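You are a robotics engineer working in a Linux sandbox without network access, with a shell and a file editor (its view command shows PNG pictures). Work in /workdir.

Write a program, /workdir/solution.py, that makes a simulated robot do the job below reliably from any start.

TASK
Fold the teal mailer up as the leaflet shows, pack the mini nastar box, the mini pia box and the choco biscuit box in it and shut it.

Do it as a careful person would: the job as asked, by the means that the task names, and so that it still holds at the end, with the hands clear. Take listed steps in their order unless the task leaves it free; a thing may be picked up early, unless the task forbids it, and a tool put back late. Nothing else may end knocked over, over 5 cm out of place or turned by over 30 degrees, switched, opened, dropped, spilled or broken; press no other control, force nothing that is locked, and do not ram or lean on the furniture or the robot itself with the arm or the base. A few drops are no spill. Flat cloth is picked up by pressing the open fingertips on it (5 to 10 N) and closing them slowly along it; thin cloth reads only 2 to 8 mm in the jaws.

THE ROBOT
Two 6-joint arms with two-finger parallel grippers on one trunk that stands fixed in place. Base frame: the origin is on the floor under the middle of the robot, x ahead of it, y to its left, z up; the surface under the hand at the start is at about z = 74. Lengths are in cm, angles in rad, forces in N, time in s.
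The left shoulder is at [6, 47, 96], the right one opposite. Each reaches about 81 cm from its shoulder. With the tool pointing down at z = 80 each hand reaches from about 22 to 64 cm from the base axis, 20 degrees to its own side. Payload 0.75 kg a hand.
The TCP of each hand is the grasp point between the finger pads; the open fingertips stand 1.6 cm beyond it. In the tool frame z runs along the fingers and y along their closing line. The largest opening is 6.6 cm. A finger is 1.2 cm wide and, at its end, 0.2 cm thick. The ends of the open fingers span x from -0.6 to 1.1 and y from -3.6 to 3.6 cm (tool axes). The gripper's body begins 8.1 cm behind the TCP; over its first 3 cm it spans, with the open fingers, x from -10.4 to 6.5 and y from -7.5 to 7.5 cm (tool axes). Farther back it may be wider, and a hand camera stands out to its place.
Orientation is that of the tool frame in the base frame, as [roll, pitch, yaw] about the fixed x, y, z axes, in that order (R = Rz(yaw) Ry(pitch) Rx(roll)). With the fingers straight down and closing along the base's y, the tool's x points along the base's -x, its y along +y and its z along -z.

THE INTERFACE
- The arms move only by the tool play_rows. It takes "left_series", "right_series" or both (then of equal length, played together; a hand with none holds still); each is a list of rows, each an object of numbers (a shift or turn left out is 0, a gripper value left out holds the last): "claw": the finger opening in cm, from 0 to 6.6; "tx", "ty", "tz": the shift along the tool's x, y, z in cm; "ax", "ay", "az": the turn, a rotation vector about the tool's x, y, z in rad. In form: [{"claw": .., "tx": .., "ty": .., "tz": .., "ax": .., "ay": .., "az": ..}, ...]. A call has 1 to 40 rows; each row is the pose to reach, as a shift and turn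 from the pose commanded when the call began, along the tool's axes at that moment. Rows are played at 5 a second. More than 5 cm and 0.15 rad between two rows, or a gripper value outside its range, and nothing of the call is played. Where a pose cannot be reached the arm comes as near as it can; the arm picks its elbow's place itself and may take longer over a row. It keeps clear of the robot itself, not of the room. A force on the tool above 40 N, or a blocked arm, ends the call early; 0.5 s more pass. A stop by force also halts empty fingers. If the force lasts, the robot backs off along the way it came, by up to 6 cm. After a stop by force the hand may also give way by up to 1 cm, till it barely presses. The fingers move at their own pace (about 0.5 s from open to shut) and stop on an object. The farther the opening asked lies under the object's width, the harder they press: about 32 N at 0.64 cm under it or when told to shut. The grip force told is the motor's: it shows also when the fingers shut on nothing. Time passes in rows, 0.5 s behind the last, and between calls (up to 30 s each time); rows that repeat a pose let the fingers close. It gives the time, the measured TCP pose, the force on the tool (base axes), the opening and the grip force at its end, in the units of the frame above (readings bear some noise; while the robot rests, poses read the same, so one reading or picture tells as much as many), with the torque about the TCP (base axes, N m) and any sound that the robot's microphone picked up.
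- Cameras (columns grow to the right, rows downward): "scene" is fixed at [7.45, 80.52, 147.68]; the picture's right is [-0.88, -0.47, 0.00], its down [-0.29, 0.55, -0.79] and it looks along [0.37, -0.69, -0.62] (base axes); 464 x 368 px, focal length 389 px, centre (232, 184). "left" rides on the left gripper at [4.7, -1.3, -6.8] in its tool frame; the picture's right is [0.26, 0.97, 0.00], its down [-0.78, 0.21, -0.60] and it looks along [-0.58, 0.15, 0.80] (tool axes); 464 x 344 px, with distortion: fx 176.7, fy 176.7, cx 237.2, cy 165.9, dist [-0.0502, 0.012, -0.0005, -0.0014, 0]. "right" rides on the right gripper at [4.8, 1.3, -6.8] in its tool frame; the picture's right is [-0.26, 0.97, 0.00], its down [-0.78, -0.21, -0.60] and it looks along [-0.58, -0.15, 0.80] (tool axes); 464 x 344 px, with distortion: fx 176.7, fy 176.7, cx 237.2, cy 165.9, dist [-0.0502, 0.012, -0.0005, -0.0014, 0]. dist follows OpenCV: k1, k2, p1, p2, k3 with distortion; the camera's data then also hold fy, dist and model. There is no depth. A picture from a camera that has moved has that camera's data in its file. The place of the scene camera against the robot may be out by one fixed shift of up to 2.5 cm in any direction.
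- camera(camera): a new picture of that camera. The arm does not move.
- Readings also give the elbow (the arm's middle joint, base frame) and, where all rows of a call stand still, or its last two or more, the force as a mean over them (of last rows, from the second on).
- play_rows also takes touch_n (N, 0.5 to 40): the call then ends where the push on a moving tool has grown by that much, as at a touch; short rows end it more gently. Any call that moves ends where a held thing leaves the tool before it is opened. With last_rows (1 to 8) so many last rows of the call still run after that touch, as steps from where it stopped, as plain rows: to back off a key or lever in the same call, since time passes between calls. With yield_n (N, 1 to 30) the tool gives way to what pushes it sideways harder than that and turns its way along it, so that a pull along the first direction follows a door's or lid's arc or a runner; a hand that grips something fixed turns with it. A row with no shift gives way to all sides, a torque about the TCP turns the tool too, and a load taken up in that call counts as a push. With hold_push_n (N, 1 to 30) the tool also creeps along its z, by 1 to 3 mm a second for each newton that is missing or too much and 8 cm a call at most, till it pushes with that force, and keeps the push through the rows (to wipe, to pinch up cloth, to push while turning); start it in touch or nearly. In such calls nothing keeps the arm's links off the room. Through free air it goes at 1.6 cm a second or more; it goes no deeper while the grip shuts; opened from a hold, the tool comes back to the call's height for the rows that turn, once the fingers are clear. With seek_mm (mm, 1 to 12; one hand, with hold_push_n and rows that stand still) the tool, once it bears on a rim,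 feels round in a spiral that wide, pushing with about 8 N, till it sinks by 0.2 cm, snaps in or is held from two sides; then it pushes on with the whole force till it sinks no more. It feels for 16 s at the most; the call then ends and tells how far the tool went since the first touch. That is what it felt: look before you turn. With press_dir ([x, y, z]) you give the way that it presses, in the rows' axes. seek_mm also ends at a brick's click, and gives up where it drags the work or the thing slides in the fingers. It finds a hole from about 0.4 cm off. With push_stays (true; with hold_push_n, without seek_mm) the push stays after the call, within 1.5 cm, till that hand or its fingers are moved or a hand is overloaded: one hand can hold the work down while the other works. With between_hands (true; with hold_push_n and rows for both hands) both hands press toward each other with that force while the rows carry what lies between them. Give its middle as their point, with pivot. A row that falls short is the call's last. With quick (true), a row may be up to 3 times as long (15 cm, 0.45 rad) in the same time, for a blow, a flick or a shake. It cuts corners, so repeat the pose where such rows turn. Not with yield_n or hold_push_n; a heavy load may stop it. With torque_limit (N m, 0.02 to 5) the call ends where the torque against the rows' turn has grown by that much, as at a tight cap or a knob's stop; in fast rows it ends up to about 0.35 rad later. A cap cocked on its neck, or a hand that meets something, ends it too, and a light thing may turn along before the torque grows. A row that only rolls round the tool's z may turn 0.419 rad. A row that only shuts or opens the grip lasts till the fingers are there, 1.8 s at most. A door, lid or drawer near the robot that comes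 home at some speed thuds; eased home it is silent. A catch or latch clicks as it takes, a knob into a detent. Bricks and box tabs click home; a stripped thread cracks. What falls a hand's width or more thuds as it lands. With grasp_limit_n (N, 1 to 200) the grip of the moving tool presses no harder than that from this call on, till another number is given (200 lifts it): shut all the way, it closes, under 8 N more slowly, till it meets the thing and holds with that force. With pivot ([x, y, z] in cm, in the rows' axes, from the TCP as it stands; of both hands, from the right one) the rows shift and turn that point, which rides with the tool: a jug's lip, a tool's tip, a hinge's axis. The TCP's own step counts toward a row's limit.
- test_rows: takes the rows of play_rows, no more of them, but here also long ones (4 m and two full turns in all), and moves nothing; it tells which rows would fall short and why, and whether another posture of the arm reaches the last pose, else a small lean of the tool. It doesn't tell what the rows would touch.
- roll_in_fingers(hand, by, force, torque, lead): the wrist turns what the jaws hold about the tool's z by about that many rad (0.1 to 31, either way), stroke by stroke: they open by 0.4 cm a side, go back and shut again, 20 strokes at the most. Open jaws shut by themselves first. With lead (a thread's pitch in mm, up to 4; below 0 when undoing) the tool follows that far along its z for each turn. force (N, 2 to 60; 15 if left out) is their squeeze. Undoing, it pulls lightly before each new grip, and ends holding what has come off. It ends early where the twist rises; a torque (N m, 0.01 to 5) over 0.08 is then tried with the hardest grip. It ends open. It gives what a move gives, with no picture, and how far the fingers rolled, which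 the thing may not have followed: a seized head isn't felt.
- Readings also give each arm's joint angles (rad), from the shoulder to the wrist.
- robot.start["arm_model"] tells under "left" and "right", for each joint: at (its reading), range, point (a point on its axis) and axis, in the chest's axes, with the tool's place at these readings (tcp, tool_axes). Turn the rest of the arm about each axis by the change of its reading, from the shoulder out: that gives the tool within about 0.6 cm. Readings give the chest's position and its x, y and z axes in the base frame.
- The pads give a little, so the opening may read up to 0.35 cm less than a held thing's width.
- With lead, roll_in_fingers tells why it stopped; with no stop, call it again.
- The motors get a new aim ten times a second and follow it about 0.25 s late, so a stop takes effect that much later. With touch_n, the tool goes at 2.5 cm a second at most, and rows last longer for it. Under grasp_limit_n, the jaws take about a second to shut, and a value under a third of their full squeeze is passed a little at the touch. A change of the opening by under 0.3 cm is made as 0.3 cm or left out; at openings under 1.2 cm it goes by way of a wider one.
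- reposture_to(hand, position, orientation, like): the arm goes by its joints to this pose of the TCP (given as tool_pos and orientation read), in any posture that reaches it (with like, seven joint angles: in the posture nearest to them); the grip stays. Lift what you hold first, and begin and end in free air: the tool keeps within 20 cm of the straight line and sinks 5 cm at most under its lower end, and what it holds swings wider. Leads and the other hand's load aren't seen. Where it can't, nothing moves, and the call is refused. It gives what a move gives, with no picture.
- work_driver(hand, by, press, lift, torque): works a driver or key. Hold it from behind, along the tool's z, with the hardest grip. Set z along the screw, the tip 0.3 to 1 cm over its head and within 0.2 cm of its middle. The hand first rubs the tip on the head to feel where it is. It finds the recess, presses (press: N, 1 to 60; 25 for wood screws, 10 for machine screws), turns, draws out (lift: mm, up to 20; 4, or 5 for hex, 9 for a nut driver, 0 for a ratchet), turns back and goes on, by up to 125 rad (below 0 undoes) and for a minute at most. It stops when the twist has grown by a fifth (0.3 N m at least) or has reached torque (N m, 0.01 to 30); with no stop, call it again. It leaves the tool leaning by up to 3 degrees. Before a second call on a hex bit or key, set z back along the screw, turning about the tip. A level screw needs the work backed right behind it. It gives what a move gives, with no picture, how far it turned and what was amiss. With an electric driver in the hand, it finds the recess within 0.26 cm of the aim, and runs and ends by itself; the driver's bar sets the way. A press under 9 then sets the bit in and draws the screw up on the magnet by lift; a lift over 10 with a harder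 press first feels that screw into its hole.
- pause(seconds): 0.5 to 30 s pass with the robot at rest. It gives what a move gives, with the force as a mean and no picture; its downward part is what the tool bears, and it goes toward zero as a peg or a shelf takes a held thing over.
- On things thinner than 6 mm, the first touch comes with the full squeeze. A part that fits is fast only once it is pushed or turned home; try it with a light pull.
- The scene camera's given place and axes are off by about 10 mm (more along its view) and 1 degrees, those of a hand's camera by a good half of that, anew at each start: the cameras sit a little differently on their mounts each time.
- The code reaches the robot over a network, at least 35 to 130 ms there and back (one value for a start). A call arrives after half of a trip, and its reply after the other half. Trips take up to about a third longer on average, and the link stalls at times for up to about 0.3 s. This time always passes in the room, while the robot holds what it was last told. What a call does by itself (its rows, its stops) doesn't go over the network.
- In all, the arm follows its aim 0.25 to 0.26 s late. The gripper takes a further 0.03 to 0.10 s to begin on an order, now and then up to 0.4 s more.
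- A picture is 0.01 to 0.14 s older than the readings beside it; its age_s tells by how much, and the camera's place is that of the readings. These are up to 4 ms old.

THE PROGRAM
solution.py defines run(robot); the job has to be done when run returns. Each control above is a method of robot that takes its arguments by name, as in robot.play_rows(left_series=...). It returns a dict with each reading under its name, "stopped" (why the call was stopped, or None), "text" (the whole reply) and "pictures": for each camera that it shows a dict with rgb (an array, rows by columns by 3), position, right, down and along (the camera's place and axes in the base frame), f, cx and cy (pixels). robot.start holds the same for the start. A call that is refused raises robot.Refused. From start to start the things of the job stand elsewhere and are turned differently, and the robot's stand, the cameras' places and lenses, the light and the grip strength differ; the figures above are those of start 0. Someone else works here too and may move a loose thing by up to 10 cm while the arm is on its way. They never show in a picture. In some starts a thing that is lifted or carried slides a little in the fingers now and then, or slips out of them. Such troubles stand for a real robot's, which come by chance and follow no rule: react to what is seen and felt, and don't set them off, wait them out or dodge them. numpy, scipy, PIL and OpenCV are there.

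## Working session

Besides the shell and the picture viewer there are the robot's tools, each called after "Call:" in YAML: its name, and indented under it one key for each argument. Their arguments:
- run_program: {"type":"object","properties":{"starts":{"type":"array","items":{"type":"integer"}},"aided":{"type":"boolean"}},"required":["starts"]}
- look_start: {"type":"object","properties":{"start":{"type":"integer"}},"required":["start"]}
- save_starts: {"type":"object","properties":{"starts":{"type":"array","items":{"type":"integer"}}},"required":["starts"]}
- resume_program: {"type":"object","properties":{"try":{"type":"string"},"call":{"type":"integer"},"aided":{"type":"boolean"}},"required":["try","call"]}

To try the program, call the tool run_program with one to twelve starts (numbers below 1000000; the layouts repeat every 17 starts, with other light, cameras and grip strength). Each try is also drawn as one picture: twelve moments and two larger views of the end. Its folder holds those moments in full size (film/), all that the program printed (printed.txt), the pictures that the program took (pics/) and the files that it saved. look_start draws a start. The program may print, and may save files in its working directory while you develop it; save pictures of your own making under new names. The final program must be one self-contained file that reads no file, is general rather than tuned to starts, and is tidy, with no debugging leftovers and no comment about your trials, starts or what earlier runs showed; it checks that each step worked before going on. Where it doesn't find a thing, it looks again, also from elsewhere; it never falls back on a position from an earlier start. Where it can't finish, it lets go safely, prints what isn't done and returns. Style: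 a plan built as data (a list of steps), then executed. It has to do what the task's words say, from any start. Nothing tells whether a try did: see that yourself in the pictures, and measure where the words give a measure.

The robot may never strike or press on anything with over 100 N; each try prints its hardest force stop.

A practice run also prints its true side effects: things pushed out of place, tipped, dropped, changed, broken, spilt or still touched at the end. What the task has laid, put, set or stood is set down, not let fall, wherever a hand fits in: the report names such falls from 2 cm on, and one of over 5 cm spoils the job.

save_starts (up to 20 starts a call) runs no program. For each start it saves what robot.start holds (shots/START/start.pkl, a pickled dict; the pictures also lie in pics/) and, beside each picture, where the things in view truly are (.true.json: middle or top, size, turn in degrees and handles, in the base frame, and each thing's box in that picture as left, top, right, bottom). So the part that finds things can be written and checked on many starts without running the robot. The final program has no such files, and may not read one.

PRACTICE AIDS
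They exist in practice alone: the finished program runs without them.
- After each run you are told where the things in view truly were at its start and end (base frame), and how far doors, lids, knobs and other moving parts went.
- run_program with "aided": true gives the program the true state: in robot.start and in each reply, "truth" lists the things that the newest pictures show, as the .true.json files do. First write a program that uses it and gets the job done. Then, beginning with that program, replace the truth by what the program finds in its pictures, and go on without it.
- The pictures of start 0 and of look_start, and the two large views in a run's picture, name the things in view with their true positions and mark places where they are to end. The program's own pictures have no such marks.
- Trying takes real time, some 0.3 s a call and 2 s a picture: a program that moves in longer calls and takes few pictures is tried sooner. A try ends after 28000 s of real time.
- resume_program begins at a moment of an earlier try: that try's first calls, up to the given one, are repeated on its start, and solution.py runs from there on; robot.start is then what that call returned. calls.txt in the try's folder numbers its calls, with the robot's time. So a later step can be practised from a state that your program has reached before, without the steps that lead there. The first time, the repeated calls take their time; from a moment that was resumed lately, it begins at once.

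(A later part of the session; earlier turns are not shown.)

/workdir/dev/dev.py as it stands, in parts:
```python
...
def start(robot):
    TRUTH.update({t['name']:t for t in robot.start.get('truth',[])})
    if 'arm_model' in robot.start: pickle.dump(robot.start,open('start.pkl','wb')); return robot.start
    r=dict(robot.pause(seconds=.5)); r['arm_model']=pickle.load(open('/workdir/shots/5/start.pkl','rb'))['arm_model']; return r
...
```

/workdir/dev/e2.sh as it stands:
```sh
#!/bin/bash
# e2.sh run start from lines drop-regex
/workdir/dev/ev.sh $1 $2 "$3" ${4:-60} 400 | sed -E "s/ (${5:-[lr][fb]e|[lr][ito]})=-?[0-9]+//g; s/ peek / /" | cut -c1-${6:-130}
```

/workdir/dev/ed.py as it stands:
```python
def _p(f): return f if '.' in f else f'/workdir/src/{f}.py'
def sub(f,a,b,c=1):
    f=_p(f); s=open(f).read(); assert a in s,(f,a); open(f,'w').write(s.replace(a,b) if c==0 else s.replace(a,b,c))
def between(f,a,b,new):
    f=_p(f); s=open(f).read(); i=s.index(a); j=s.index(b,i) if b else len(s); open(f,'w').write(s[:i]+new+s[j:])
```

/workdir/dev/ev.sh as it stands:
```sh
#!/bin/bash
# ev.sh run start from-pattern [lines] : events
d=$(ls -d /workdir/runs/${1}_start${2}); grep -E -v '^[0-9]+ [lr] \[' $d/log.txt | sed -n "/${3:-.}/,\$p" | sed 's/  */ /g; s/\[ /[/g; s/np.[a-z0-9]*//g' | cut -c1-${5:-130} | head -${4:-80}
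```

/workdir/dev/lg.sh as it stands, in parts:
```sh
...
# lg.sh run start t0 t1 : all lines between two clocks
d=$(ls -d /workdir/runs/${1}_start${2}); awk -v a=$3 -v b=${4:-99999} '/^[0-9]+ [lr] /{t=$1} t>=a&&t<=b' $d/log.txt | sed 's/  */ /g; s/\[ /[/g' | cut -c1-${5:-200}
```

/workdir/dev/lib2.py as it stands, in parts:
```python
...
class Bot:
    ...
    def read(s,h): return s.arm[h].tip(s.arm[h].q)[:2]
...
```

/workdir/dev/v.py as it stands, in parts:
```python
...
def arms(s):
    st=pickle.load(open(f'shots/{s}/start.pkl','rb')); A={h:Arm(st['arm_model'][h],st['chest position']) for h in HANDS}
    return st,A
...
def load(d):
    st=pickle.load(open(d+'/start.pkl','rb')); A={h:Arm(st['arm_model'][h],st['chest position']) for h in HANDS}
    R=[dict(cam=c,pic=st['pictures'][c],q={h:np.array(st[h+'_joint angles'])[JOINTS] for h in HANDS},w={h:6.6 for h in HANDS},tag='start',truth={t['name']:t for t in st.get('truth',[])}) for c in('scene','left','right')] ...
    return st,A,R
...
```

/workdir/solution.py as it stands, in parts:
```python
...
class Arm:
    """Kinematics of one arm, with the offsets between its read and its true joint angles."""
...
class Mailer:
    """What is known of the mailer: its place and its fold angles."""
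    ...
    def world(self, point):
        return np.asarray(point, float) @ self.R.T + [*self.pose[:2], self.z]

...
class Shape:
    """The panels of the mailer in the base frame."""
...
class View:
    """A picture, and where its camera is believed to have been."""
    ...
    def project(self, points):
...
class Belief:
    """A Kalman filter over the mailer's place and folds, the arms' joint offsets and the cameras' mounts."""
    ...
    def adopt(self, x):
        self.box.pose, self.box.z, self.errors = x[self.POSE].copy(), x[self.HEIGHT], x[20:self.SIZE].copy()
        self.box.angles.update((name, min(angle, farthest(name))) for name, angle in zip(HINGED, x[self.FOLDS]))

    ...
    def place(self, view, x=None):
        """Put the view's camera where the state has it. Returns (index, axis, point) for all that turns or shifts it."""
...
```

Call:
run_program:
  starts: [45,30,35,24]
  aided: true

```text
start 45: the program ran to its end; ended at 1561 s after 655 calls; force stops 0; side effects: none; picture: runs/056_start45/film.png
truly, at the start (base frame, cm): teal mailer middle [34.3, -12.2, 74.1], turned -89.0 degrees; mini nastar box middle [23.0, 33.0, 74.8], turned 139.0 degrees; teal mailer inside top [34.7, -12.2, 74.3], turned -89.0 degrees; mini pia box middle [38.1, -44.8, 74.8], turned -52.0 degrees; choco biscuit box middle [47.6, -32.3, 74.8], turned 16.0 degrees; teal mailer left front ear middle [25.8, -1.7, 74.1], turned to -0.0 degrees (shut 90.0, open 0.0); teal mailer left outer wall middle [34.2, 0.3, 74.1], turned to -0.0 degrees (shut 90.0, open 0.0); teal mailer left wall top middle [34.1, 4.3, 74.1], turned to 0.0 degrees (shut 90.0, open 0.0); teal mailer left inner wall middle [34.1, 8.2, 74.1], turned to 0.0 degrees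 (shut 90.0, open 0.0); teal mailer front wall middle [25.8, -12.3, 74.1], turned to -0.0 degrees (shut 90.0, open 0.0); teal mailer left back ear middle [42.6, -1.4, 74.1], turned to 0.0 degrees (shut 90.0, open 0.0); teal mailer right inner wall middle [34.6, -32.6, 74.1], turned to 0.0 degrees (shut 90.0, open 0.0); teal mailer back wall middle [42.9, -12.1, 74.1], turned to -0.0 degrees (shut 90.0, open 0.0); teal mailer right wall top middle [34.5, -28.7, 74.1], turned to 0.0 degrees (shut 90.0, open 0.0); teal mailer right outer wall middle [34.5, -24.7, 74.1], turned to -0.0 degrees (shut 90.0, open 0.0); teal mailer left lid wing middle [51.0, -1.6, 74.1], turned to 0.0 degrees (shut 90.0, open 0.0)
truly, at the end (base frame, cm): teal mailer middle [38.1, -1.5, 74.1], turned -84.0 degrees; mini nastar box middle [38.2, -1.4, 75.1], turned -83.0 degrees; mini pia box middle [38.2, -1.2, 76.7], turned 94.0 degrees; choco biscuit box middle [38.2, -1.6, 78.3], turned -85.0 degrees; teal mailer left wall top middle [37.2, 7.0, 81.4], turned to 93.1 degrees (shut 90.0, open 0.0); teal mailer right wall top middle [38.9, -10.0, 81.4], turned to 93.7 degrees (shut 90.0, open 0.0); teal mailer right lid wing middle [44.3, -8.4, 86.7], turned to 94.6 degrees (shut 90.0, open 0.0); teal mailer left lid wing middle [42.9, 6.1, 86.7], turned to 103.6 degrees (shut 90.0, open 0.0); teal mailer left outer wall middle [37.2, 7.3, 77.8], turned to 89.6 degrees (shut 90.0, open 0.0); teal mailer right outer wall middle [39.0, -10.3, 77.8], turned to 89.6 degrees (shut 90.0, open 0.0); teal mailer left inner wall middle [37.3, 6.6, 77.9], turned to 86.3 degrees (shut 90.0, open 0.0); teal mailer right inner wall middle [38.9, -9.6, 77.8], turned to 85.7 degrees (shut 90.0, open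 0.0); teal mailer right back ear middle [41.7, -9.7, 77.7], turned to 89.4 degrees (shut 90.0, open 0.0); teal mailer tuck flap middle [46.3, -0.6, 91.5], turned to 79.4 degrees (shut 90.0, open 0.0); teal mailer lid middle [45.8, -0.7, 85.3], turned to -35.8 degrees (shut 90.0, open 0.0); teal mailer front wall middle [33.2, -2.0, 77.8], turned to 89.4 degrees (shut 90.0, open 0.0)
truly, parts that move: teal mailer left front ear turns from 90 (shut) to 0 (open) degrees: -0 at the start, -71.8 to 162.1 on the way, 89.4 at the end; teal mailer left outer wall turns from 90 (shut) to 0 (open) degrees: -0 at the start, -0 to 90.5 on the way, 89.6 at the end; teal mailer left wall top turns from 90 (shut) to 0 (open) degrees: 0 at the start, 0 to 98.3 on the way, 93.1 at the end; teal mailer left inner wall turns from 90 (shut) to 0 (open) degrees: 0 at the start, 0 to 109.8 on the way, 86.3 at the end; teal mailer front wall turns from 90 (shut) to 0 (open) degrees: -0 at the start, -0 to 160.8 on the way, 89.4 at the end; teal mailer left back ear turns from 90 (shut) to 0 (open) degrees: 0 at the start, -65.2 to 162.4 on the way, 89.4 at the end; teal mailer right inner wall turns from 90 (shut) to 0 (open) degrees: 0 at the start, 0 to 109.9 on the way, 85.7 at the end; teal mailer back wall turns from 90 (shut) to 0 (open) degrees: -0 at the start, -0 to 95.2 on the way, 89.6 at the end
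Could not fold the left wing in: it did not work in 6 tries. Not done: fold the left wing in; shut the lid

start 30: the program ran to its end; ended at 1454 s after 595 calls; force stops 0; side effects: none; picture: runs/056_start30/film.png
truly, at the start (base frame, cm): teal mailer middle [26.4, -14.9, 74.1], turned -100.0 degrees; mini nastar box middle [35.5, 30.3, 74.8], turned 95.0 degrees; teal mailer inside top [26.8, -15.0, 74.3], turned -100.0 degrees; mini pia box middle [32.7, -45.2, 74.8], turned -31.0 degrees; choco biscuit box middle [45.5, -32.1, 74.8], turned -122.0 degrees; teal mailer left outer wall middle [28.5, -2.6, 74.1], turned to -0.0 degrees (shut 90.0, open 0.0); teal mailer left wall top middle [29.2, 1.4, 74.1], turned to 0.0 degrees (shut 90.0, open 0.0); teal mailer left inner wall middle [29.9, 5.2, 74.1], turned to 0.0 degrees (shut 90.0, open 0.0); teal mailer left back ear middle [36.5, -5.8, 74.1], turned to 0.0 degrees (shut 90.0, open 0.0); teal mailer left front ear middle [19.9, -2.9, 74.1], turned to -0.0 degrees (shut 90.0, open 0.0); teal mailer back wall middle [34.8, -16.4, 74.1], turned to -0.0 degrees (shut 90.0, open 0.0); teal mailer front wall middle [18.0, -13.4, 74.1], turned to -0.0 degrees (shut 90.0, open 0.0); teal mailer left lid wing middle [44.7, -7.6, 74.1], turned to 0.0 degrees (shut 90.0, open 0.0); teal mailer lid middle [43.1, -17.8, 74.1], turned to -0.0 degrees (shut 90.0, open 0.0); teal mailer right lid wing middle [41.2, -28.0, 74.1], turned to 0.0 degrees (shut 90.0, open 0.0); teal mailer right back ear middle [32.8, -26.8, 74.1], turned to 0.0 degrees (shut 90.0, open 0.0)
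truly, at the end (base frame, cm): teal mailer middle [35.4, -3.4, 74.1], turned -97.0 degrees; mini nastar box middle [35.5, -4.2, 75.1], turned 83.0 degrees; mini pia box middle [35.7, -3.6, 76.7], turned 81.0 degrees; choco biscuit box middle [35.6, -3.4, 78.3], turned -97.0 degrees; teal mailer right wall top middle [34.3, -11.9, 81.4], turned to 93.1 degrees (shut 90.0, open 0.0); teal mailer left wall top middle [36.5, 5.0, 81.4], turned to 94.7 degrees (shut 90.0, open 0.0); teal mailer right outer wall middle [34.3, -12.2, 77.8], turned to 89.6 degrees (shut 90.0, open 0.0); teal mailer left outer wall middle [36.5, 5.3, 77.8], turned to 89.6 degrees (shut 90.0, open 0.0); teal mailer right inner wall middle [34.4, -11.5, 77.9], turned to 86.3 degrees (shut 90.0, open 0.0); teal mailer right lid wing middle [34.7, -10.8, 78.6], turned to 96.1 degrees (shut 90.0, open 0.0); teal mailer left inner wall middle [36.4, 4.6, 77.8], turned to 84.7 degrees (shut 90.0, open 0.0); teal mailer left lid wing middle [36.6, 4.0, 78.6], turned to 94.7 degrees (shut 90.0, open 0.0); teal mailer lid middle [35.4, -3.4, 81.3], turned to 91.3 degrees (shut 90.0, open 0.0); teal mailer tuck flap middle [30.8, -2.8, 77.8], turned to 88.3 degrees (shut 90.0, open 0.0); teal mailer front wall middle [30.5, -2.8, 77.8], turned to 89.3 degrees (shut 90.0, open 0.0); leaflet middle [61.1, 29.6, 87.3], turned -81.0 degrees
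truly, parts that move: teal mailer left outer wall turns from 90 (shut) to 0 (open) degrees: -0 at the start, -0.1 to 90.4 on the way, 89.6 at the end; teal mailer left wall top turns from 90 (shut) to 0 (open) degrees: 0 at the start, -0.1 to 95.9 on the way, 94.7 at the end; teal mailer left inner wall turns from 90 (shut) to 0 (open) degrees: 0 at the start, 0 to 109.8 on the way, 84.7 at the end; teal mailer left back ear turns from 90 (shut) to 0 (open) degrees: 0 at the start, -72.4 to 158.6 on the way, 89.4 at the end; teal mailer left front ear turns from 90 (shut) to 0 (open) degrees: -0 at the start, -38.2 to 159.7 on the way, 89.4 at the end; teal mailer back wall turns from 90 (shut) to 0 (open) degrees: -0 at the start, -0 to 97.8 on the way, 91 at the end; teal mailer front wall turns from 90 (shut) to 0 (open) degrees: -0 at the start, -0 to 151 on the way, 89.3 at the end; teal mailer left lid wing turns from 90 (shut) to 0 (open) degrees: 0 at the start, 0 to 163 on the way, 94.7 at the end
In the move pack, a hand cannot reach [37. -4. 87.].
While drawing back, a hand cannot reach [37. -4. 87.].
The mailer is folded, packed and shut.

start 35: the program ran to its end; ended at 1364 s after 550 calls; force stops 0; side effects: none; picture: runs/056_start35/film.png
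truly, at the start (base frame, cm): teal mailer middle [29.9, -17.9, 74.1], turned -94.0 degrees; mini nastar box middle [39.7, 12.9, 74.8], turned -166.0 degrees; teal mailer inside top [30.3, -18.0, 74.3], turned -94.0 degrees; mini pia box middle [40.9, -44.5, 74.8], turned -91.0 degrees; choco biscuit box middle [63.4, -33.5, 74.8], turned -118.0 degrees; teal mailer left wall top middle [31.0, -1.5, 74.1], turned to 0.0 degrees (shut 90.0, open 0.0); teal mailer left inner wall middle [31.3, 2.4, 74.1], turned to 0.0 degrees (shut 90.0, open 0.0); teal mailer left outer wall middle [30.7, -5.5, 74.1], turned to -0.0 degrees (shut 90.0, open 0.0); teal mailer left front ear middle [22.2, -6.7, 74.1], turned to -0.0 degrees (shut 90.0, open 0.0); teal mailer left back ear middle [39.0, -7.9, 74.1], turned to 0.0 degrees (shut 90.0, open 0.0); teal mailer right wall top middle [28.7, -34.4, 74.1], turned to 0.0 degrees (shut 90.0, open 0.0); teal mailer right inner wall middle [28.4, -38.3, 74.1], turned to 0.0 degrees (shut 90.0, open 0.0); teal mailer right outer wall middle [29.0, -30.4, 74.1], turned to -0.0 degrees (shut 90.0, open 0.0); teal mailer right back ear middle [37.5, -29.2, 74.1], turned to 0.0 degrees (shut 90.0, open 0.0); teal mailer front wall middle [21.4, -17.3, 74.1], turned to -0.0 degrees (shut 90.0, open 0.0); teal mailer back wall middle [38.4, -18.5, 74.1], turned to -0.0 degrees (shut 90.0, open 0.0)
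truly, at the end (base frame, cm): teal mailer middle [37.3, -1.7, 74.2], turned -87.0 degrees; mini nastar box middle [37.5, -1.9, 75.1], turned -87.0 degrees; mini pia box middle [37.5, -1.9, 76.7], turned -88.0 degrees; choco biscuit box middle [37.4, -1.8, 78.3], turned -87.0 degrees; teal mailer right wall top middle [37.7, -10.2, 81.4], turned to 93.8 degrees (shut 90.0, open 0.0); teal mailer left wall top middle [36.9, 6.8, 81.4], turned to 94.8 degrees (shut 90.0, open 0.0); teal mailer right outer wall middle [37.7, -10.5, 77.8], turned to 89.6 degrees (shut 90.0, open 0.0); teal mailer left outer wall middle [36.9, 7.2, 77.8], turned to 89.6 degrees (shut 90.0, open 0.0); teal mailer right inner wall middle [37.6, -9.8, 77.8], turned to 85.6 degrees (shut 90.0, open 0.0); teal mailer right lid wing middle [37.9, -9.1, 78.6], turned to 95.2 degrees (shut 90.0, open 0.0); teal mailer left inner wall middle [36.9, 6.5, 77.8], turned to 84.6 degrees (shut 90.0, open 0.0); teal mailer left lid wing middle [37.2, 5.6, 78.6], turned to 98.8 degrees (shut 90.0, open 0.0); teal mailer lid middle [37.3, -1.7, 81.3], turned to 91.3 degrees (shut 90.0, open 0.0); teal mailer tuck flap middle [32.6, -1.9, 77.8], turned to 88.3 degrees (shut 90.0, open 0.0); teal mailer front wall middle [32.3, -1.9, 77.8], turned to 89.3 degrees (shut 90.0, open 0.0); teal mailer back wall middle [42.1, -1.5, 77.8], turned to 91.0 degrees (shut 90.0, open 0.0)
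truly, parts that move: teal mailer left wall top turns from 90 (shut) to 0 (open) degrees: 0 at the start, 0 to 98.1 on the way, 94.8 at the end; teal mailer left inner wall turns from 90 (shut) to 0 (open) degrees: 0 at the start, 0 to 108.9 on the way, 84.6 at the end; teal mailer left outer wall turns from 90 (shut) to 0 (open) degrees: -0 at the start, -0.1 to 90.4 on the way, 89.6 at the end; teal mailer left front ear turns from 90 (shut) to 0 (open) degrees: -0 at the start, -32.7 to 159.5 on the way, 89.4 at the end; teal mailer left back ear turns from 90 (shut) to 0 (open) degrees: 0 at the start, -69.5 to 159 on the way, 89.4 at the end; teal mailer right wall top turns from 90 (shut) to 0 (open) degrees: 0 at the start, -0.2 to 98.6 on the way, 93.8 at the end; teal mailer right inner wall turns from 90 (shut) to 0 (open) degrees: 0 at the start, 0 to 109.4 on the way, 85.6 at the end; teal mailer right outer wall turns from 90 (shut) to 0 (open) degrees: -0 at the start, -0 to 90.4 on the way, 89.6 at the end
The mailer is folded, packed and shut.

start 24: the program ran to its end; ended at 1464 s after 617 calls; force stops 0; side effects: none; picture: runs/056_start24/film.png
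truly, at the start (base frame, cm): teal mailer middle [34.8, -7.7, 74.1], turned -125.0 degrees; mini nastar box middle [36.2, 24.7, 74.8], turned -43.0 degrees; teal mailer inside top [35.2, -7.9, 74.3], turned -125.0 degrees; mini pia box middle [23.2, -38.7, 74.8], turned 88.0 degrees; choco biscuit box middle [30.5, -43.7, 74.8], turned -87.0 degrees; teal mailer front wall middle [27.9, -2.7, 74.1], turned to -0.0 degrees (shut 90.0, open 0.0); teal mailer left front ear middle [34.2, 5.9, 74.1], turned to -0.0 degrees (shut 90.0, open 0.0); teal mailer right front ear middle [21.8, -11.5, 74.1], turned to -0.0 degrees (shut 90.0, open 0.0); teal mailer left outer wall middle [42.1, 2.5, 74.1], turned to -0.0 degrees (shut 90.0, open 0.0); teal mailer left wall top middle [44.4, 5.7, 74.1], turned to 0.0 degrees (shut 90.0, open 0.0); teal mailer right outer wall middle [27.6, -17.9, 74.1], turned to -0.0 degrees (shut 90.0, open 0.0); teal mailer back wall middle [41.8, -12.7, 74.1], turned to -0.0 degrees (shut 90.0, open 0.0); teal mailer left back ear middle [47.9, -3.9, 74.1], turned to 0.0 degrees (shut 90.0, open 0.0); teal mailer left inner wall middle [46.7, 8.9, 74.1], turned to 0.0 degrees (shut 90.0, open 0.0); teal mailer right lid wing middle [42.5, -25.9, 74.1], turned to 0.0 degrees (shut 90.0, open 0.0); teal mailer right wall top middle [25.3, -21.1, 74.1], turned to 0.0 degrees (shut 90.0, open 0.0)
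truly, at the end (base frame, cm): teal mailer middle [38.2, -2.1, 74.2], turned -89.0 degrees; mini pia box middle [38.3, -2.1, 76.7], turned 90.0 degrees; choco biscuit box middle [38.4, -2.2, 78.3], turned -91.0 degrees; teal mailer right wall top middle [38.3, -10.6, 81.4], turned to 93.4 degrees (shut 90.0, open 0.0); teal mailer left wall top middle [38.0, 6.4, 81.4], turned to 94.8 degrees (shut 90.0, open 0.0); teal mailer right outer wall middle [38.3, -10.9, 77.8], turned to 89.6 degrees (shut 90.0, open 0.0); teal mailer left outer wall middle [38.0, 6.8, 77.8], turned to 89.6 degrees (shut 90.0, open 0.0); teal mailer right inner wall middle [38.3, -10.2, 77.9], turned to 86.0 degrees (shut 90.0, open 0.0); teal mailer right lid wing middle [38.6, -9.5, 78.6], turned to 95.4 degrees (shut 90.0, open 0.0); teal mailer left inner wall middle [38.0, 6.1, 77.8], turned to 84.6 degrees (shut 90.0, open 0.0); teal mailer left lid wing middle [38.3, 5.2, 78.6], turned to 98.7 degrees (shut 90.0, open 0.0); teal mailer lid middle [38.2, -2.1, 81.2], turned to 91.4 degrees (shut 90.0, open 0.0); teal mailer tuck flap middle [33.5, -2.2, 77.7], turned to 88.2 degrees (shut 90.0, open 0.0); teal mailer front wall middle [33.2, -2.2, 77.8], turned to 89.3 degrees (shut 90.0, open 0.0); teal mailer back wall middle [43.0, -2.0, 77.8], turned to 91.0 degrees (shut 90.0, open 0.0); leaflet middle [65.7, 28.6, 87.3], turned -93.0 degrees
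truly, parts that move: teal mailer front wall turns from 90 (shut) to 0 (open) degrees: -0 at the start, -0 to 151.1 on the way, 89.3 at the end; teal mailer left front ear turns from 90 (shut) to 0 (open) degrees: -0 at the start, -38.3 to 159.9 on the way, 89.4 at the end; teal mailer right front ear turns from 90 (shut) to 0 (open) degrees: -0 at the start, -38.3 to 165.2 on the way, 89.5 at the end; teal mailer left outer wall turns from 90 (shut) to 0 (open) degrees: -0 at the start, -0 to 90.4 on the way, 89.6 at the end; teal mailer left wall top turns from 90 (shut) to 0 (open) degrees: 0 at the start, 0 to 97.7 on the way, 94.8 at the end; teal mailer right outer wall turns from 90 (shut) to 0 (open) degrees: -0 at the start, -0 to 90.4 on the way, 89.6 at the end; teal mailer back wall turns from 90 (shut) to 0 (open) degrees: -0 at the start, -0 to 94.8 on the way, 91 at the end; teal mailer left back ear turns from 90 (shut) to 0 (open) degrees: 0 at the start, -74.7 to 158.9 on the way, 89.4 at the end
In the move clear_away, a hand fell short.
The mailer is folded, packed and shut.
```

```bash
cd /workdir && dev/e2.sh 056 45 '== fold the right wing' 44 | grep -v click; echo; for s in 45 30 35 24; do echo "#$s"; grep -E '^- .* [1-5]$|RECOVER|no fit|REFUSED|STOP|reach' runs/056_start$s/log.txt | sed 's/  */ /g' | cut -c1-200; done
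```

```text
== fold the right wing in at 1340.2
- right crease_tab wing 158 
 see 0.85 332 lid=-38 flap=81 lw=3 rw=99 [38.3 -1.1 -85.1] [-0. 0.5 0.1]
== fold the left wing in at 1367.0
- left crease_tab wing 158 
 see 0.74 321 lid=-36 flap=81 rw=97 [38.6 -1.3 -84.9] [0.3 0.3 0.3]
 see 0.76 325 lid=-36 flap=81 rw=95 [38.6 -1.3 -85.3] [0.2 0.2 0.6]
 see 0.71 342 lid=-37 flap=80 lw=40 rw=95 [38.4 -1.2 -84.6] [0.2 0.3 0.2]
- left crease_tab wing 158 1
 see 0.73 338 lid=-37 flap=80 lw=41 rw=95 [38.5 -1.2 -84.5] [0.2 0.2 0.3]
- left crease_tab wing 158 2
 see 0.72 340 lid=-36 flap=81 lw=41 rw=95 [38.3 -1.2 -84.3] [0.1 0.2 -0.3]
- left crease_tab wing 158 3
 see 0.70 339 lid=-35 flap=80 lw=41 rw=95 [38.3 -1.1 -84.2] [0.1 0.3 -0.2]
- left crease_tab wing 158 4
 see 0.75 331 lid=-35 flap=80 lw=41 rw=94 [38.2 -1.1 -84.2] [-0. 0.3 -0.2]
- left crease_tab wing 158 5
 see 0.77 333 lid=-36 flap=80 lw=41 rw=94 [38.3 -1.1 -83.8] [0.1 0.3 0. ]
TROUBLE it did not work in 6 tries
== end at 1561.3

#45
- right pry front (2.2, -12.2) (0, -1) (1, 0) 1 {'front': 88} 3.8 1
- right pry front (2.2, -12.2) (0, -1) (1, 0) 1 {'front': 88} 3.8 2
- right pry right back ear (12.86, 8.6) (1, 0) (0, -1) 1 {'right back ear': 48} 2.5 1
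- right swing_front 151 1
- right swing_front 151 2
== bring the box within easy reach at 722.1
935 l [-7.7 -0.4 1.8] e 0.06 1.03 1.18 F -1 0 3 w 2.5 STOP stopped in row 13 (left hand): the held thing left the tool; the commanded pose is now the
- right roll_side 1
- right roll_side 2
- left crease_tab wing 158 1
- left crease_tab wing 158 2
- left crease_tab wing 158 3
- left crease_tab wing 158 4
- left crease_tab wing 158 5
#30
- None drag 1
- right pry right back ear (12.86, 8.6) (1, 0) (0, -1) 1 {'right back ear': 48} 2.5 1
== bring the box within easy reach at 583.4
837 l [-7.7 -0.4 1.8] e 0.17 0.69 0.84 F -1 -1 3 w 2.54 STOP stopped in row 13 (left hand): the held thing left the tool; the commanded pose is now the
- right pry right inner (23.92, -2) (1, 0) (0, -1) 1 {'right top': 14, 'right inner': 46} 2.2 1
 RECOVER a hand cannot reach [37. -4. 87.]
- None pack mini nastar box 1
1125 r [0.0 -0.0 10.3] e 29.93 10.82 -6.45 F 0 -3 -1 w 2.03 STOP stopped in row 7 (right hand): the held thing left the tool; the commanded pose is now the
 no fit right {'n': 317, 'clear': np.int64(242), 'found': np.int64(5), 'rms': np.float64(0.13993587152335937), 'wobble': array([ 0., -0., 0., 0., 0., -0.]), 'chi': np.float64(0.030660840236043815), 's
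- None pack choco biscuit box 1
- right tip_lid 58 1
#35
- right pry front (2.2, -12.2) (0, -1) (1, 0) 1 {'front': 88} 3.8 1
== bring the box within easy reach at 612.1
871 l [-8.5 -0.4 1.3] e 0.03 -0.26 -0.84 F 1 1 1 w 0.94 STOP stopped in row 5 (left hand): the held thing left the tool; the commanded pose is now the 
- left crease_tab wing 158 1
#24
 ["right hand out of reach, approached as far as the arm can: row 2 (row 2: the arm would meet the robot's body; short by 0.8 cm and 0.0 rad)"]
 RECOVER a hand fell short
- None clear_away 1
- None drag 1
== bring the box within easy reach at 618.6
876 l [-8.5 -0.4 1.8] e 0.11 0.33 0.24 F -0 0 -1 w 1.63 STOP stopped in row 4 (left hand): the held thing left the tool; the commanded pose is now the 
986 r [7.7 -0.4 1.8] e -0.15 0.62 0.86 F -0 2 2 w 2.45 STOP stopped in row 13 (right hand): the held thing left the tool; the commanded pose is now th
- right roll_side 1
- right roll_side 2
```

```bash
cd /workdir && dev/e2.sh 056 45 '== raise the front' 38 'xx' 120 | grep -v dwell; python3 - <<'EOF'
import pickle,cv2,numpy as np
R=pickle.load(open('runs/056_start45/rec.pkl','rb'))
X=[x for x in R if x['cam']=='left' and x['clock']>1385][:1]+[x for x in pickle.load(open('runs/056_start24/rec.pkl','rb')) if x['cam']=='left' and x['box'] and x['box'][1]['left wing']>80][:1]
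cv2.imwrite('m.png',cv2.resize(np.hstack([x['pic']['rgb'][...,::-1] for x in X]),None,fx=1.2,fy=1.2))
EOF
```

```text
== raise the front wall at 301.8
- right pry front (2.2, -12.2) (0, -1) (1, 0) 1 {'front': 88} 3.8 
 ease 1
 see 0.91 351 [36.8 -11.6 -89.5] [0.2 0.3 0.3]
 see 0.94 337 [36.8 -11.6 -89.6] [0.2 0.4 0.1]
- right pry front (2.2, -12.2) (0, -1) (1, 0) 1 {'front': 88} 3.8 1
 see 0.95 334 [36.8 -11.6 -89.7] [0.2 0.3 -0.1]
- right pry front (2.2, -12.2) (0, -1) (1, 0) 1 {'front': 88} 3.8 2
 see 0.93 372 front=53 [36.9 -11.7 -89.7] [0.3 0.3 -0.2]
== stand the back wall up at 403.9
- right pry right back ear (12.86, 8.6) (1, 0) (0, -1) 1 {'right back ear': 48} 2.5 
 see 0.93 369 front=53 [36.7 -11.7 -89.1] [0.1 0.3 0.1]
 ease 1
 see 0.92 373 front=53 [36.8 -11.7 -89.2] [0.2 0.3 0.1]
 see 0.94 370 front=53 [36.9 -11.7 -89.2] [0.3 0.4 0. ]
- right pry right back ear (12.86, 8.6) (1, 0) (0, -1) 1 {'right back ear': 48} 2.5 1
 see 0.97 374 front=53 rbe=29 [36.9 -11.7 -89.1] [0.3 0.4 0. ]
- right raise_back 84 
 see 0.93 365 front=53 rbe=29 [36.8 -11.8 -88.9] [0.2 0.3 0.2]
 see 0.94 375 front=53 rbe=28 [36.8 -11.7 -88.9] [0.2 0.4 0.1]
 see 0.94 363 front=53 back=40 rbe=-4 [36.7 -11.8 -89.2] [0.1 0.3 -0.1]
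- right crease_back 156 -68 
 see 0.97 362 front=53 back=40 [36.8 -11.7 -88.6] [0.2 0.4 0.5]
 see 0.97 363 front=53 back=40 rbe=-3 [36.7 -11.9 -89.1] [0.2 0.3 0. ]
 see 0.93 396 front=53 back=88 lid=-34 lbe=-22 rbe=-35 [36.6 -11.9 -89.4] [0.1 0.3 -0.1] !lbe=-34
== stand the front wall up at 573.4
- right swing_front 151 
 see 0.84 410 front=80 back=88 lid=-33 lfe=-9 lbe=-30 rbe=-36 [36.8 -11.9 -89.1] [0.2 0.3 -0.1] !lfe=-15 !lbe=-34 !rfe=-
- None drag 
 see 0.76 356 front=79 back=87 lid=-32 lfe=-7 lbe=-33 rbe=-36 [36.7 -12.1 -89.1] [0.1 0.1 -0. ] !front=89 !rfe=-15
 drag {'left': (-14.5, 0, 0.55), 'right': (14.5, 0, 0.55)} 11 [37.3 -1. -90. ]
 see 0.81 403 front=79 back=88 lid=-33 flap=-3 lfe=-8 lbe=-31 rbe=-36 [36.8 -12. -88.9] [0.1 0.2 0.1] !front=89 !rfe=-15
 see 0.80 423 front=80 back=82 lid=-35 flap=-3 lfe=-9 lbe=-31 rbe=-37 [37.6 -1.9 -88.4] [0.1 0.4 0.2] !lfe=-15 !rfe=-15
- right swing_front 151 1
 see 0.84 421 front=80 back=82 lid=-35 flap=-3 lfe=-10 lbe=-31 rbe=-37 [37.6 -1.9 -88.5] [0.2 0.4 0.1] !front=88 !lfe=-1
```

View /workdir/m.png

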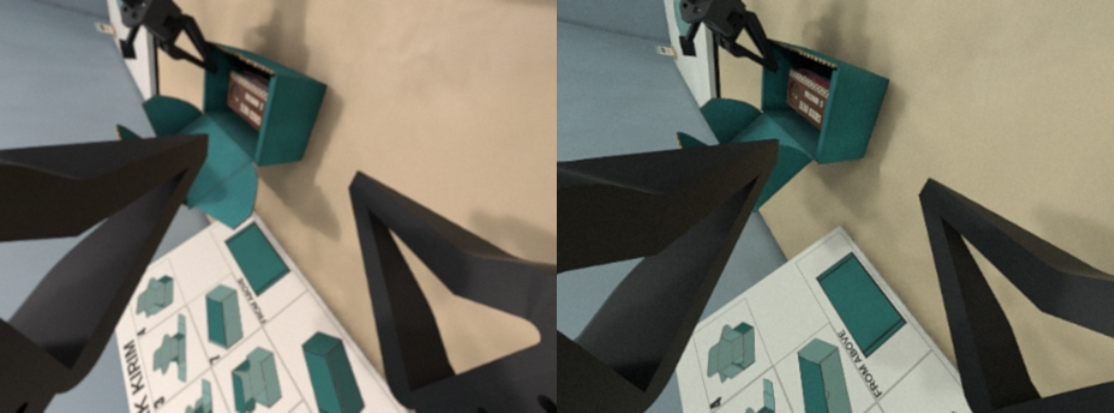

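```bash
cd /workdir && cat > dev/ov.py <<'EOF'
"""ov.py RUN clock [cam] : picture after that clock with believed (red) and true (yellow) outlines"""
import sys,pickle,runpy,numpy as np,cv2,os
os.chdir('/workdir'); sys.path[:0]=['/workdir','/workdir/dev']; import dev
g=runpy.run_path('/workdir/solution.py'); M=dev.M
def load(run):
    R=pickle.load(open(f'runs/{run}/rec.pkl','rb')); st=pickle.load(open(f'runs/{run}/start.pkl','rb'))
    return R,{h:M.Arm(st['arm_model'][h],st['chest position']) for h in M.HANDS}
def view(x,arms,key='after'):
    h=x['cam'] if x['cam'] in M.HANDS else None
    for k,a in arms.items(): a.q=x['q'][k]
    v=M.View(x['pic'],h,arms.get(h)); b=M.Mailer(0,0,0); B=M.Belief(arms,b); s,P=x.get(key) or x['before']; B.adopt(s); B.P=P.copy(); B.place(v); return v,B
def draw(v,box,col,im,k):
    sh=M.Shape(box)
    for R,t,o in zip(sh.R,sh.t,M.BLANK): cv2.polylines(im,[np.int32(16*k*(v.project(np.array(o)@R[:,:2].T+t)+.5-.5/k).clip(-2e3,2e3))],True,col,1,cv2.LINE_AA,4)
if __name__=='__main__':
    ims=[]
    for a in sys.argv[1:]:
        run,t,*cam=a.split(':'); R,arms=load(run); x=[x for x in R if x['clock']>=float(t) and (not cam or x['cam'][0]==cam[0])][0]; v,B=view(x,arms); k=2
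        im=cv2.resize(x['pic']['rgb'][...,::-1].copy(),None,fx=k,fy=k,interpolation=cv2.INTER_CUBIC); c=np.int32(k*v.project(B.box.world([0,5,6]))).clip(190,[im.shape[1]-190,im.shape[0]-190]); raw=im.copy(); draw(v,B.box,(0,0,255),im,k)
        ims+=[i[c[1]-190:c[1]+190,c[0]-190:c[0]+190] for i in ((raw,im) if len(sys.argv)<3 else (im,))]; print(x['clock'],x['cam'],x['tag'])
    cv2.imwrite('m.png',np.hstack(ims))
EOF
python3 dev/ov.py 056_start45:1410:l
```

```text
1417.2 left outlooks
```

View /workdir/m.png

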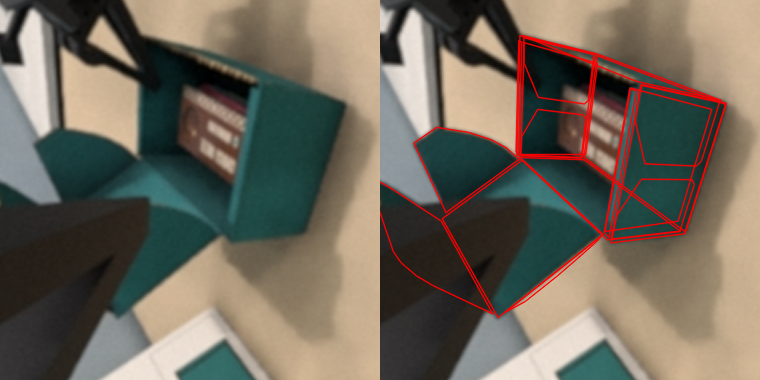

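```bash
cd /workdir && python3 - <<'EOF'
import pickle
R=pickle.load(open('runs/056_start45/rec.pkl','rb'))
print([(x['clock'],x['cam'][0]) for x in R if 570<x['clock']<725])
EOF
python3 dev/ov.py 056_start45:590:r
```

```text
[(573.4, 'r'), (604.4, 'r'), (614.7, 'l'), (616.4, 'r'), (652.2, 'r'), (662.1, 'r'), (691.9, 'r'), (722.1, 'r')]
604.4 right outlooks
```

View /workdir/m.png

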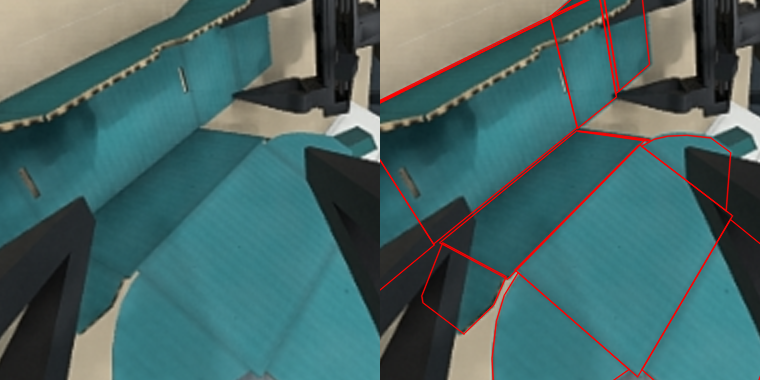

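```bash
cd /workdir && sed -i 's/^def load(run):/M.Arm.calibrate=lambda s,o:0\ndef load(run):/' dev/ov.py; time python3 dev/scanb.py '049 050 056' 2>&1 | tail -3
```

```text
nofit n8 med0.0 >5:0 | front n29 med0.3 >5:2 | back ear n44 med2.5 >5:10 | back n32 med0.5 >5:0 | front ear n36 med2.2 >5:9 | inner n45 med1.4 >5:12 | outer n27 med1.4 >5:7 | lid n69 med1.0 >5:7 | flap n34 med3.9 >5:13 | wing n63 med1.7 >5:11
050/17:362 nofit 0/0/e0; 050/17:549 lbe -20/-36/e-28; 050/17:779 lo 49/90/e53; 050/17:827 li 119/107/e180; 050/17:888 li 116/107/e180; 050/17:960 li 116/107/e180; 050/19:362 nofit 0/0/e0; 050/19:609 lbe -28/-37/e-28; 050/19:641 rfe -6/-16/e-15; 050/19:854 lbe -37/145/e100; 050/19:1165 lo 49/90/e53; 050/19:1286 ro 48/90/e53; 050/19:1410 flap 17/-0/e3; 050/19:1513 rw 97/145/e93; 050/19:1538 rw 43/144/e96; 050/19:1564 rw 42/144/e98; 050/19:1589 rw 41/144/e100; 050/19:1615 rw 41/145/e103; 050/28:268 nofit 0/0/e0; 050/28:480 lbe -28/-36/e-28; 050/28:512 rfe 0/-13/e-15; 050/28:711 lo 49/90/e53; 050/28:816 ro 46/90/e53; 050/28:1066 flap 90/82/e83; 050/28:1145 lw 40/146/e93; 050/28:1171 lw 40/144/e96; 050/28:1198 lw 42/102/e98; 050/28:1367 lid 16/9/e15; 050/28:1367 flap 71/78/e87; 050/28:1569 lid 89/75/e90; 050/28:1569 flap 91/102/e90; 050/28:1590 lid 83/75/e15; 050/28:1590 flap 92/102/e92; 050/29:344 nofit 0/0/e0; 050/29:532 lbe -28/-39/e-28; 050/29:766 lo 50/90/e53; 050/29:872 ro 50/89/e53; 050/29:1046 flap 17/-0/e0; 050/29:1307 flap 91/99/e83; 050/29:1389 lid 86/78/e15; 050/29:1389 flap 91/100/e90; 056/24:399 nofit 0/0/e0; 056/24:586 lbe -27/-41/e-28; 056/24:619 rfe 0/-19/e-15; 056/24:1008 ri 121/179/e180; 056/24:1061 ri 110/180/e180; 056/24:1333 rw 107/96/e93; 056/30:339 nofit 0/0/e0; 056/30:552 lbe -28/-39/e-28; 056/30:583 rfe -7/-19/e-15; 056/30:1276 flap 93/81/e83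; 056/35:358 nofit 0/0/e0; 056/35:580 lbe -28/-37/e-28; 056/35:612 rfe 0/-16/e-15; 056/35:1259 lw 41/96/e93; 056/45:302 nofit 0/0/e0; 056/45:573 lbe -22/-34/e-28; 056/45:604 front 80/89/e89; 056/45:604 rfe 0/-15/e-15; 056/45:869 lfe 106/95/e93; 056/45:1063 ri 119/179/e180; 056/45:1115 ri 125/179/e180; 056/45:1213 flap 7/-0/e1
real	1m44.640s
user	3m16.003s
sys	0m0.275s
```

```bash
cd /workdir && cat > /tmp/e.py <<'EOF'
exec(open('dev/ed.py').read())
sub('dev/scanb.py',"if y['clock']-x['clock']<22: tr=","if y['clock']-x['clock']<22 and y['tag']=='outlooks' and np.abs(y['before'][0][4:20]-x.get('after',x['before'])[0][4:20]).max()<1e-6: tr=")
sub('dev/scanb.py',"if moved and x['cam']!='scene':","if 0<len(moved)<7 and x['cam']!='scene':")
EOF
python3 /tmp/e.py; python3 dev/ov.py 056_start24:1008:r
```

```text
1008.5 right outlooks
```

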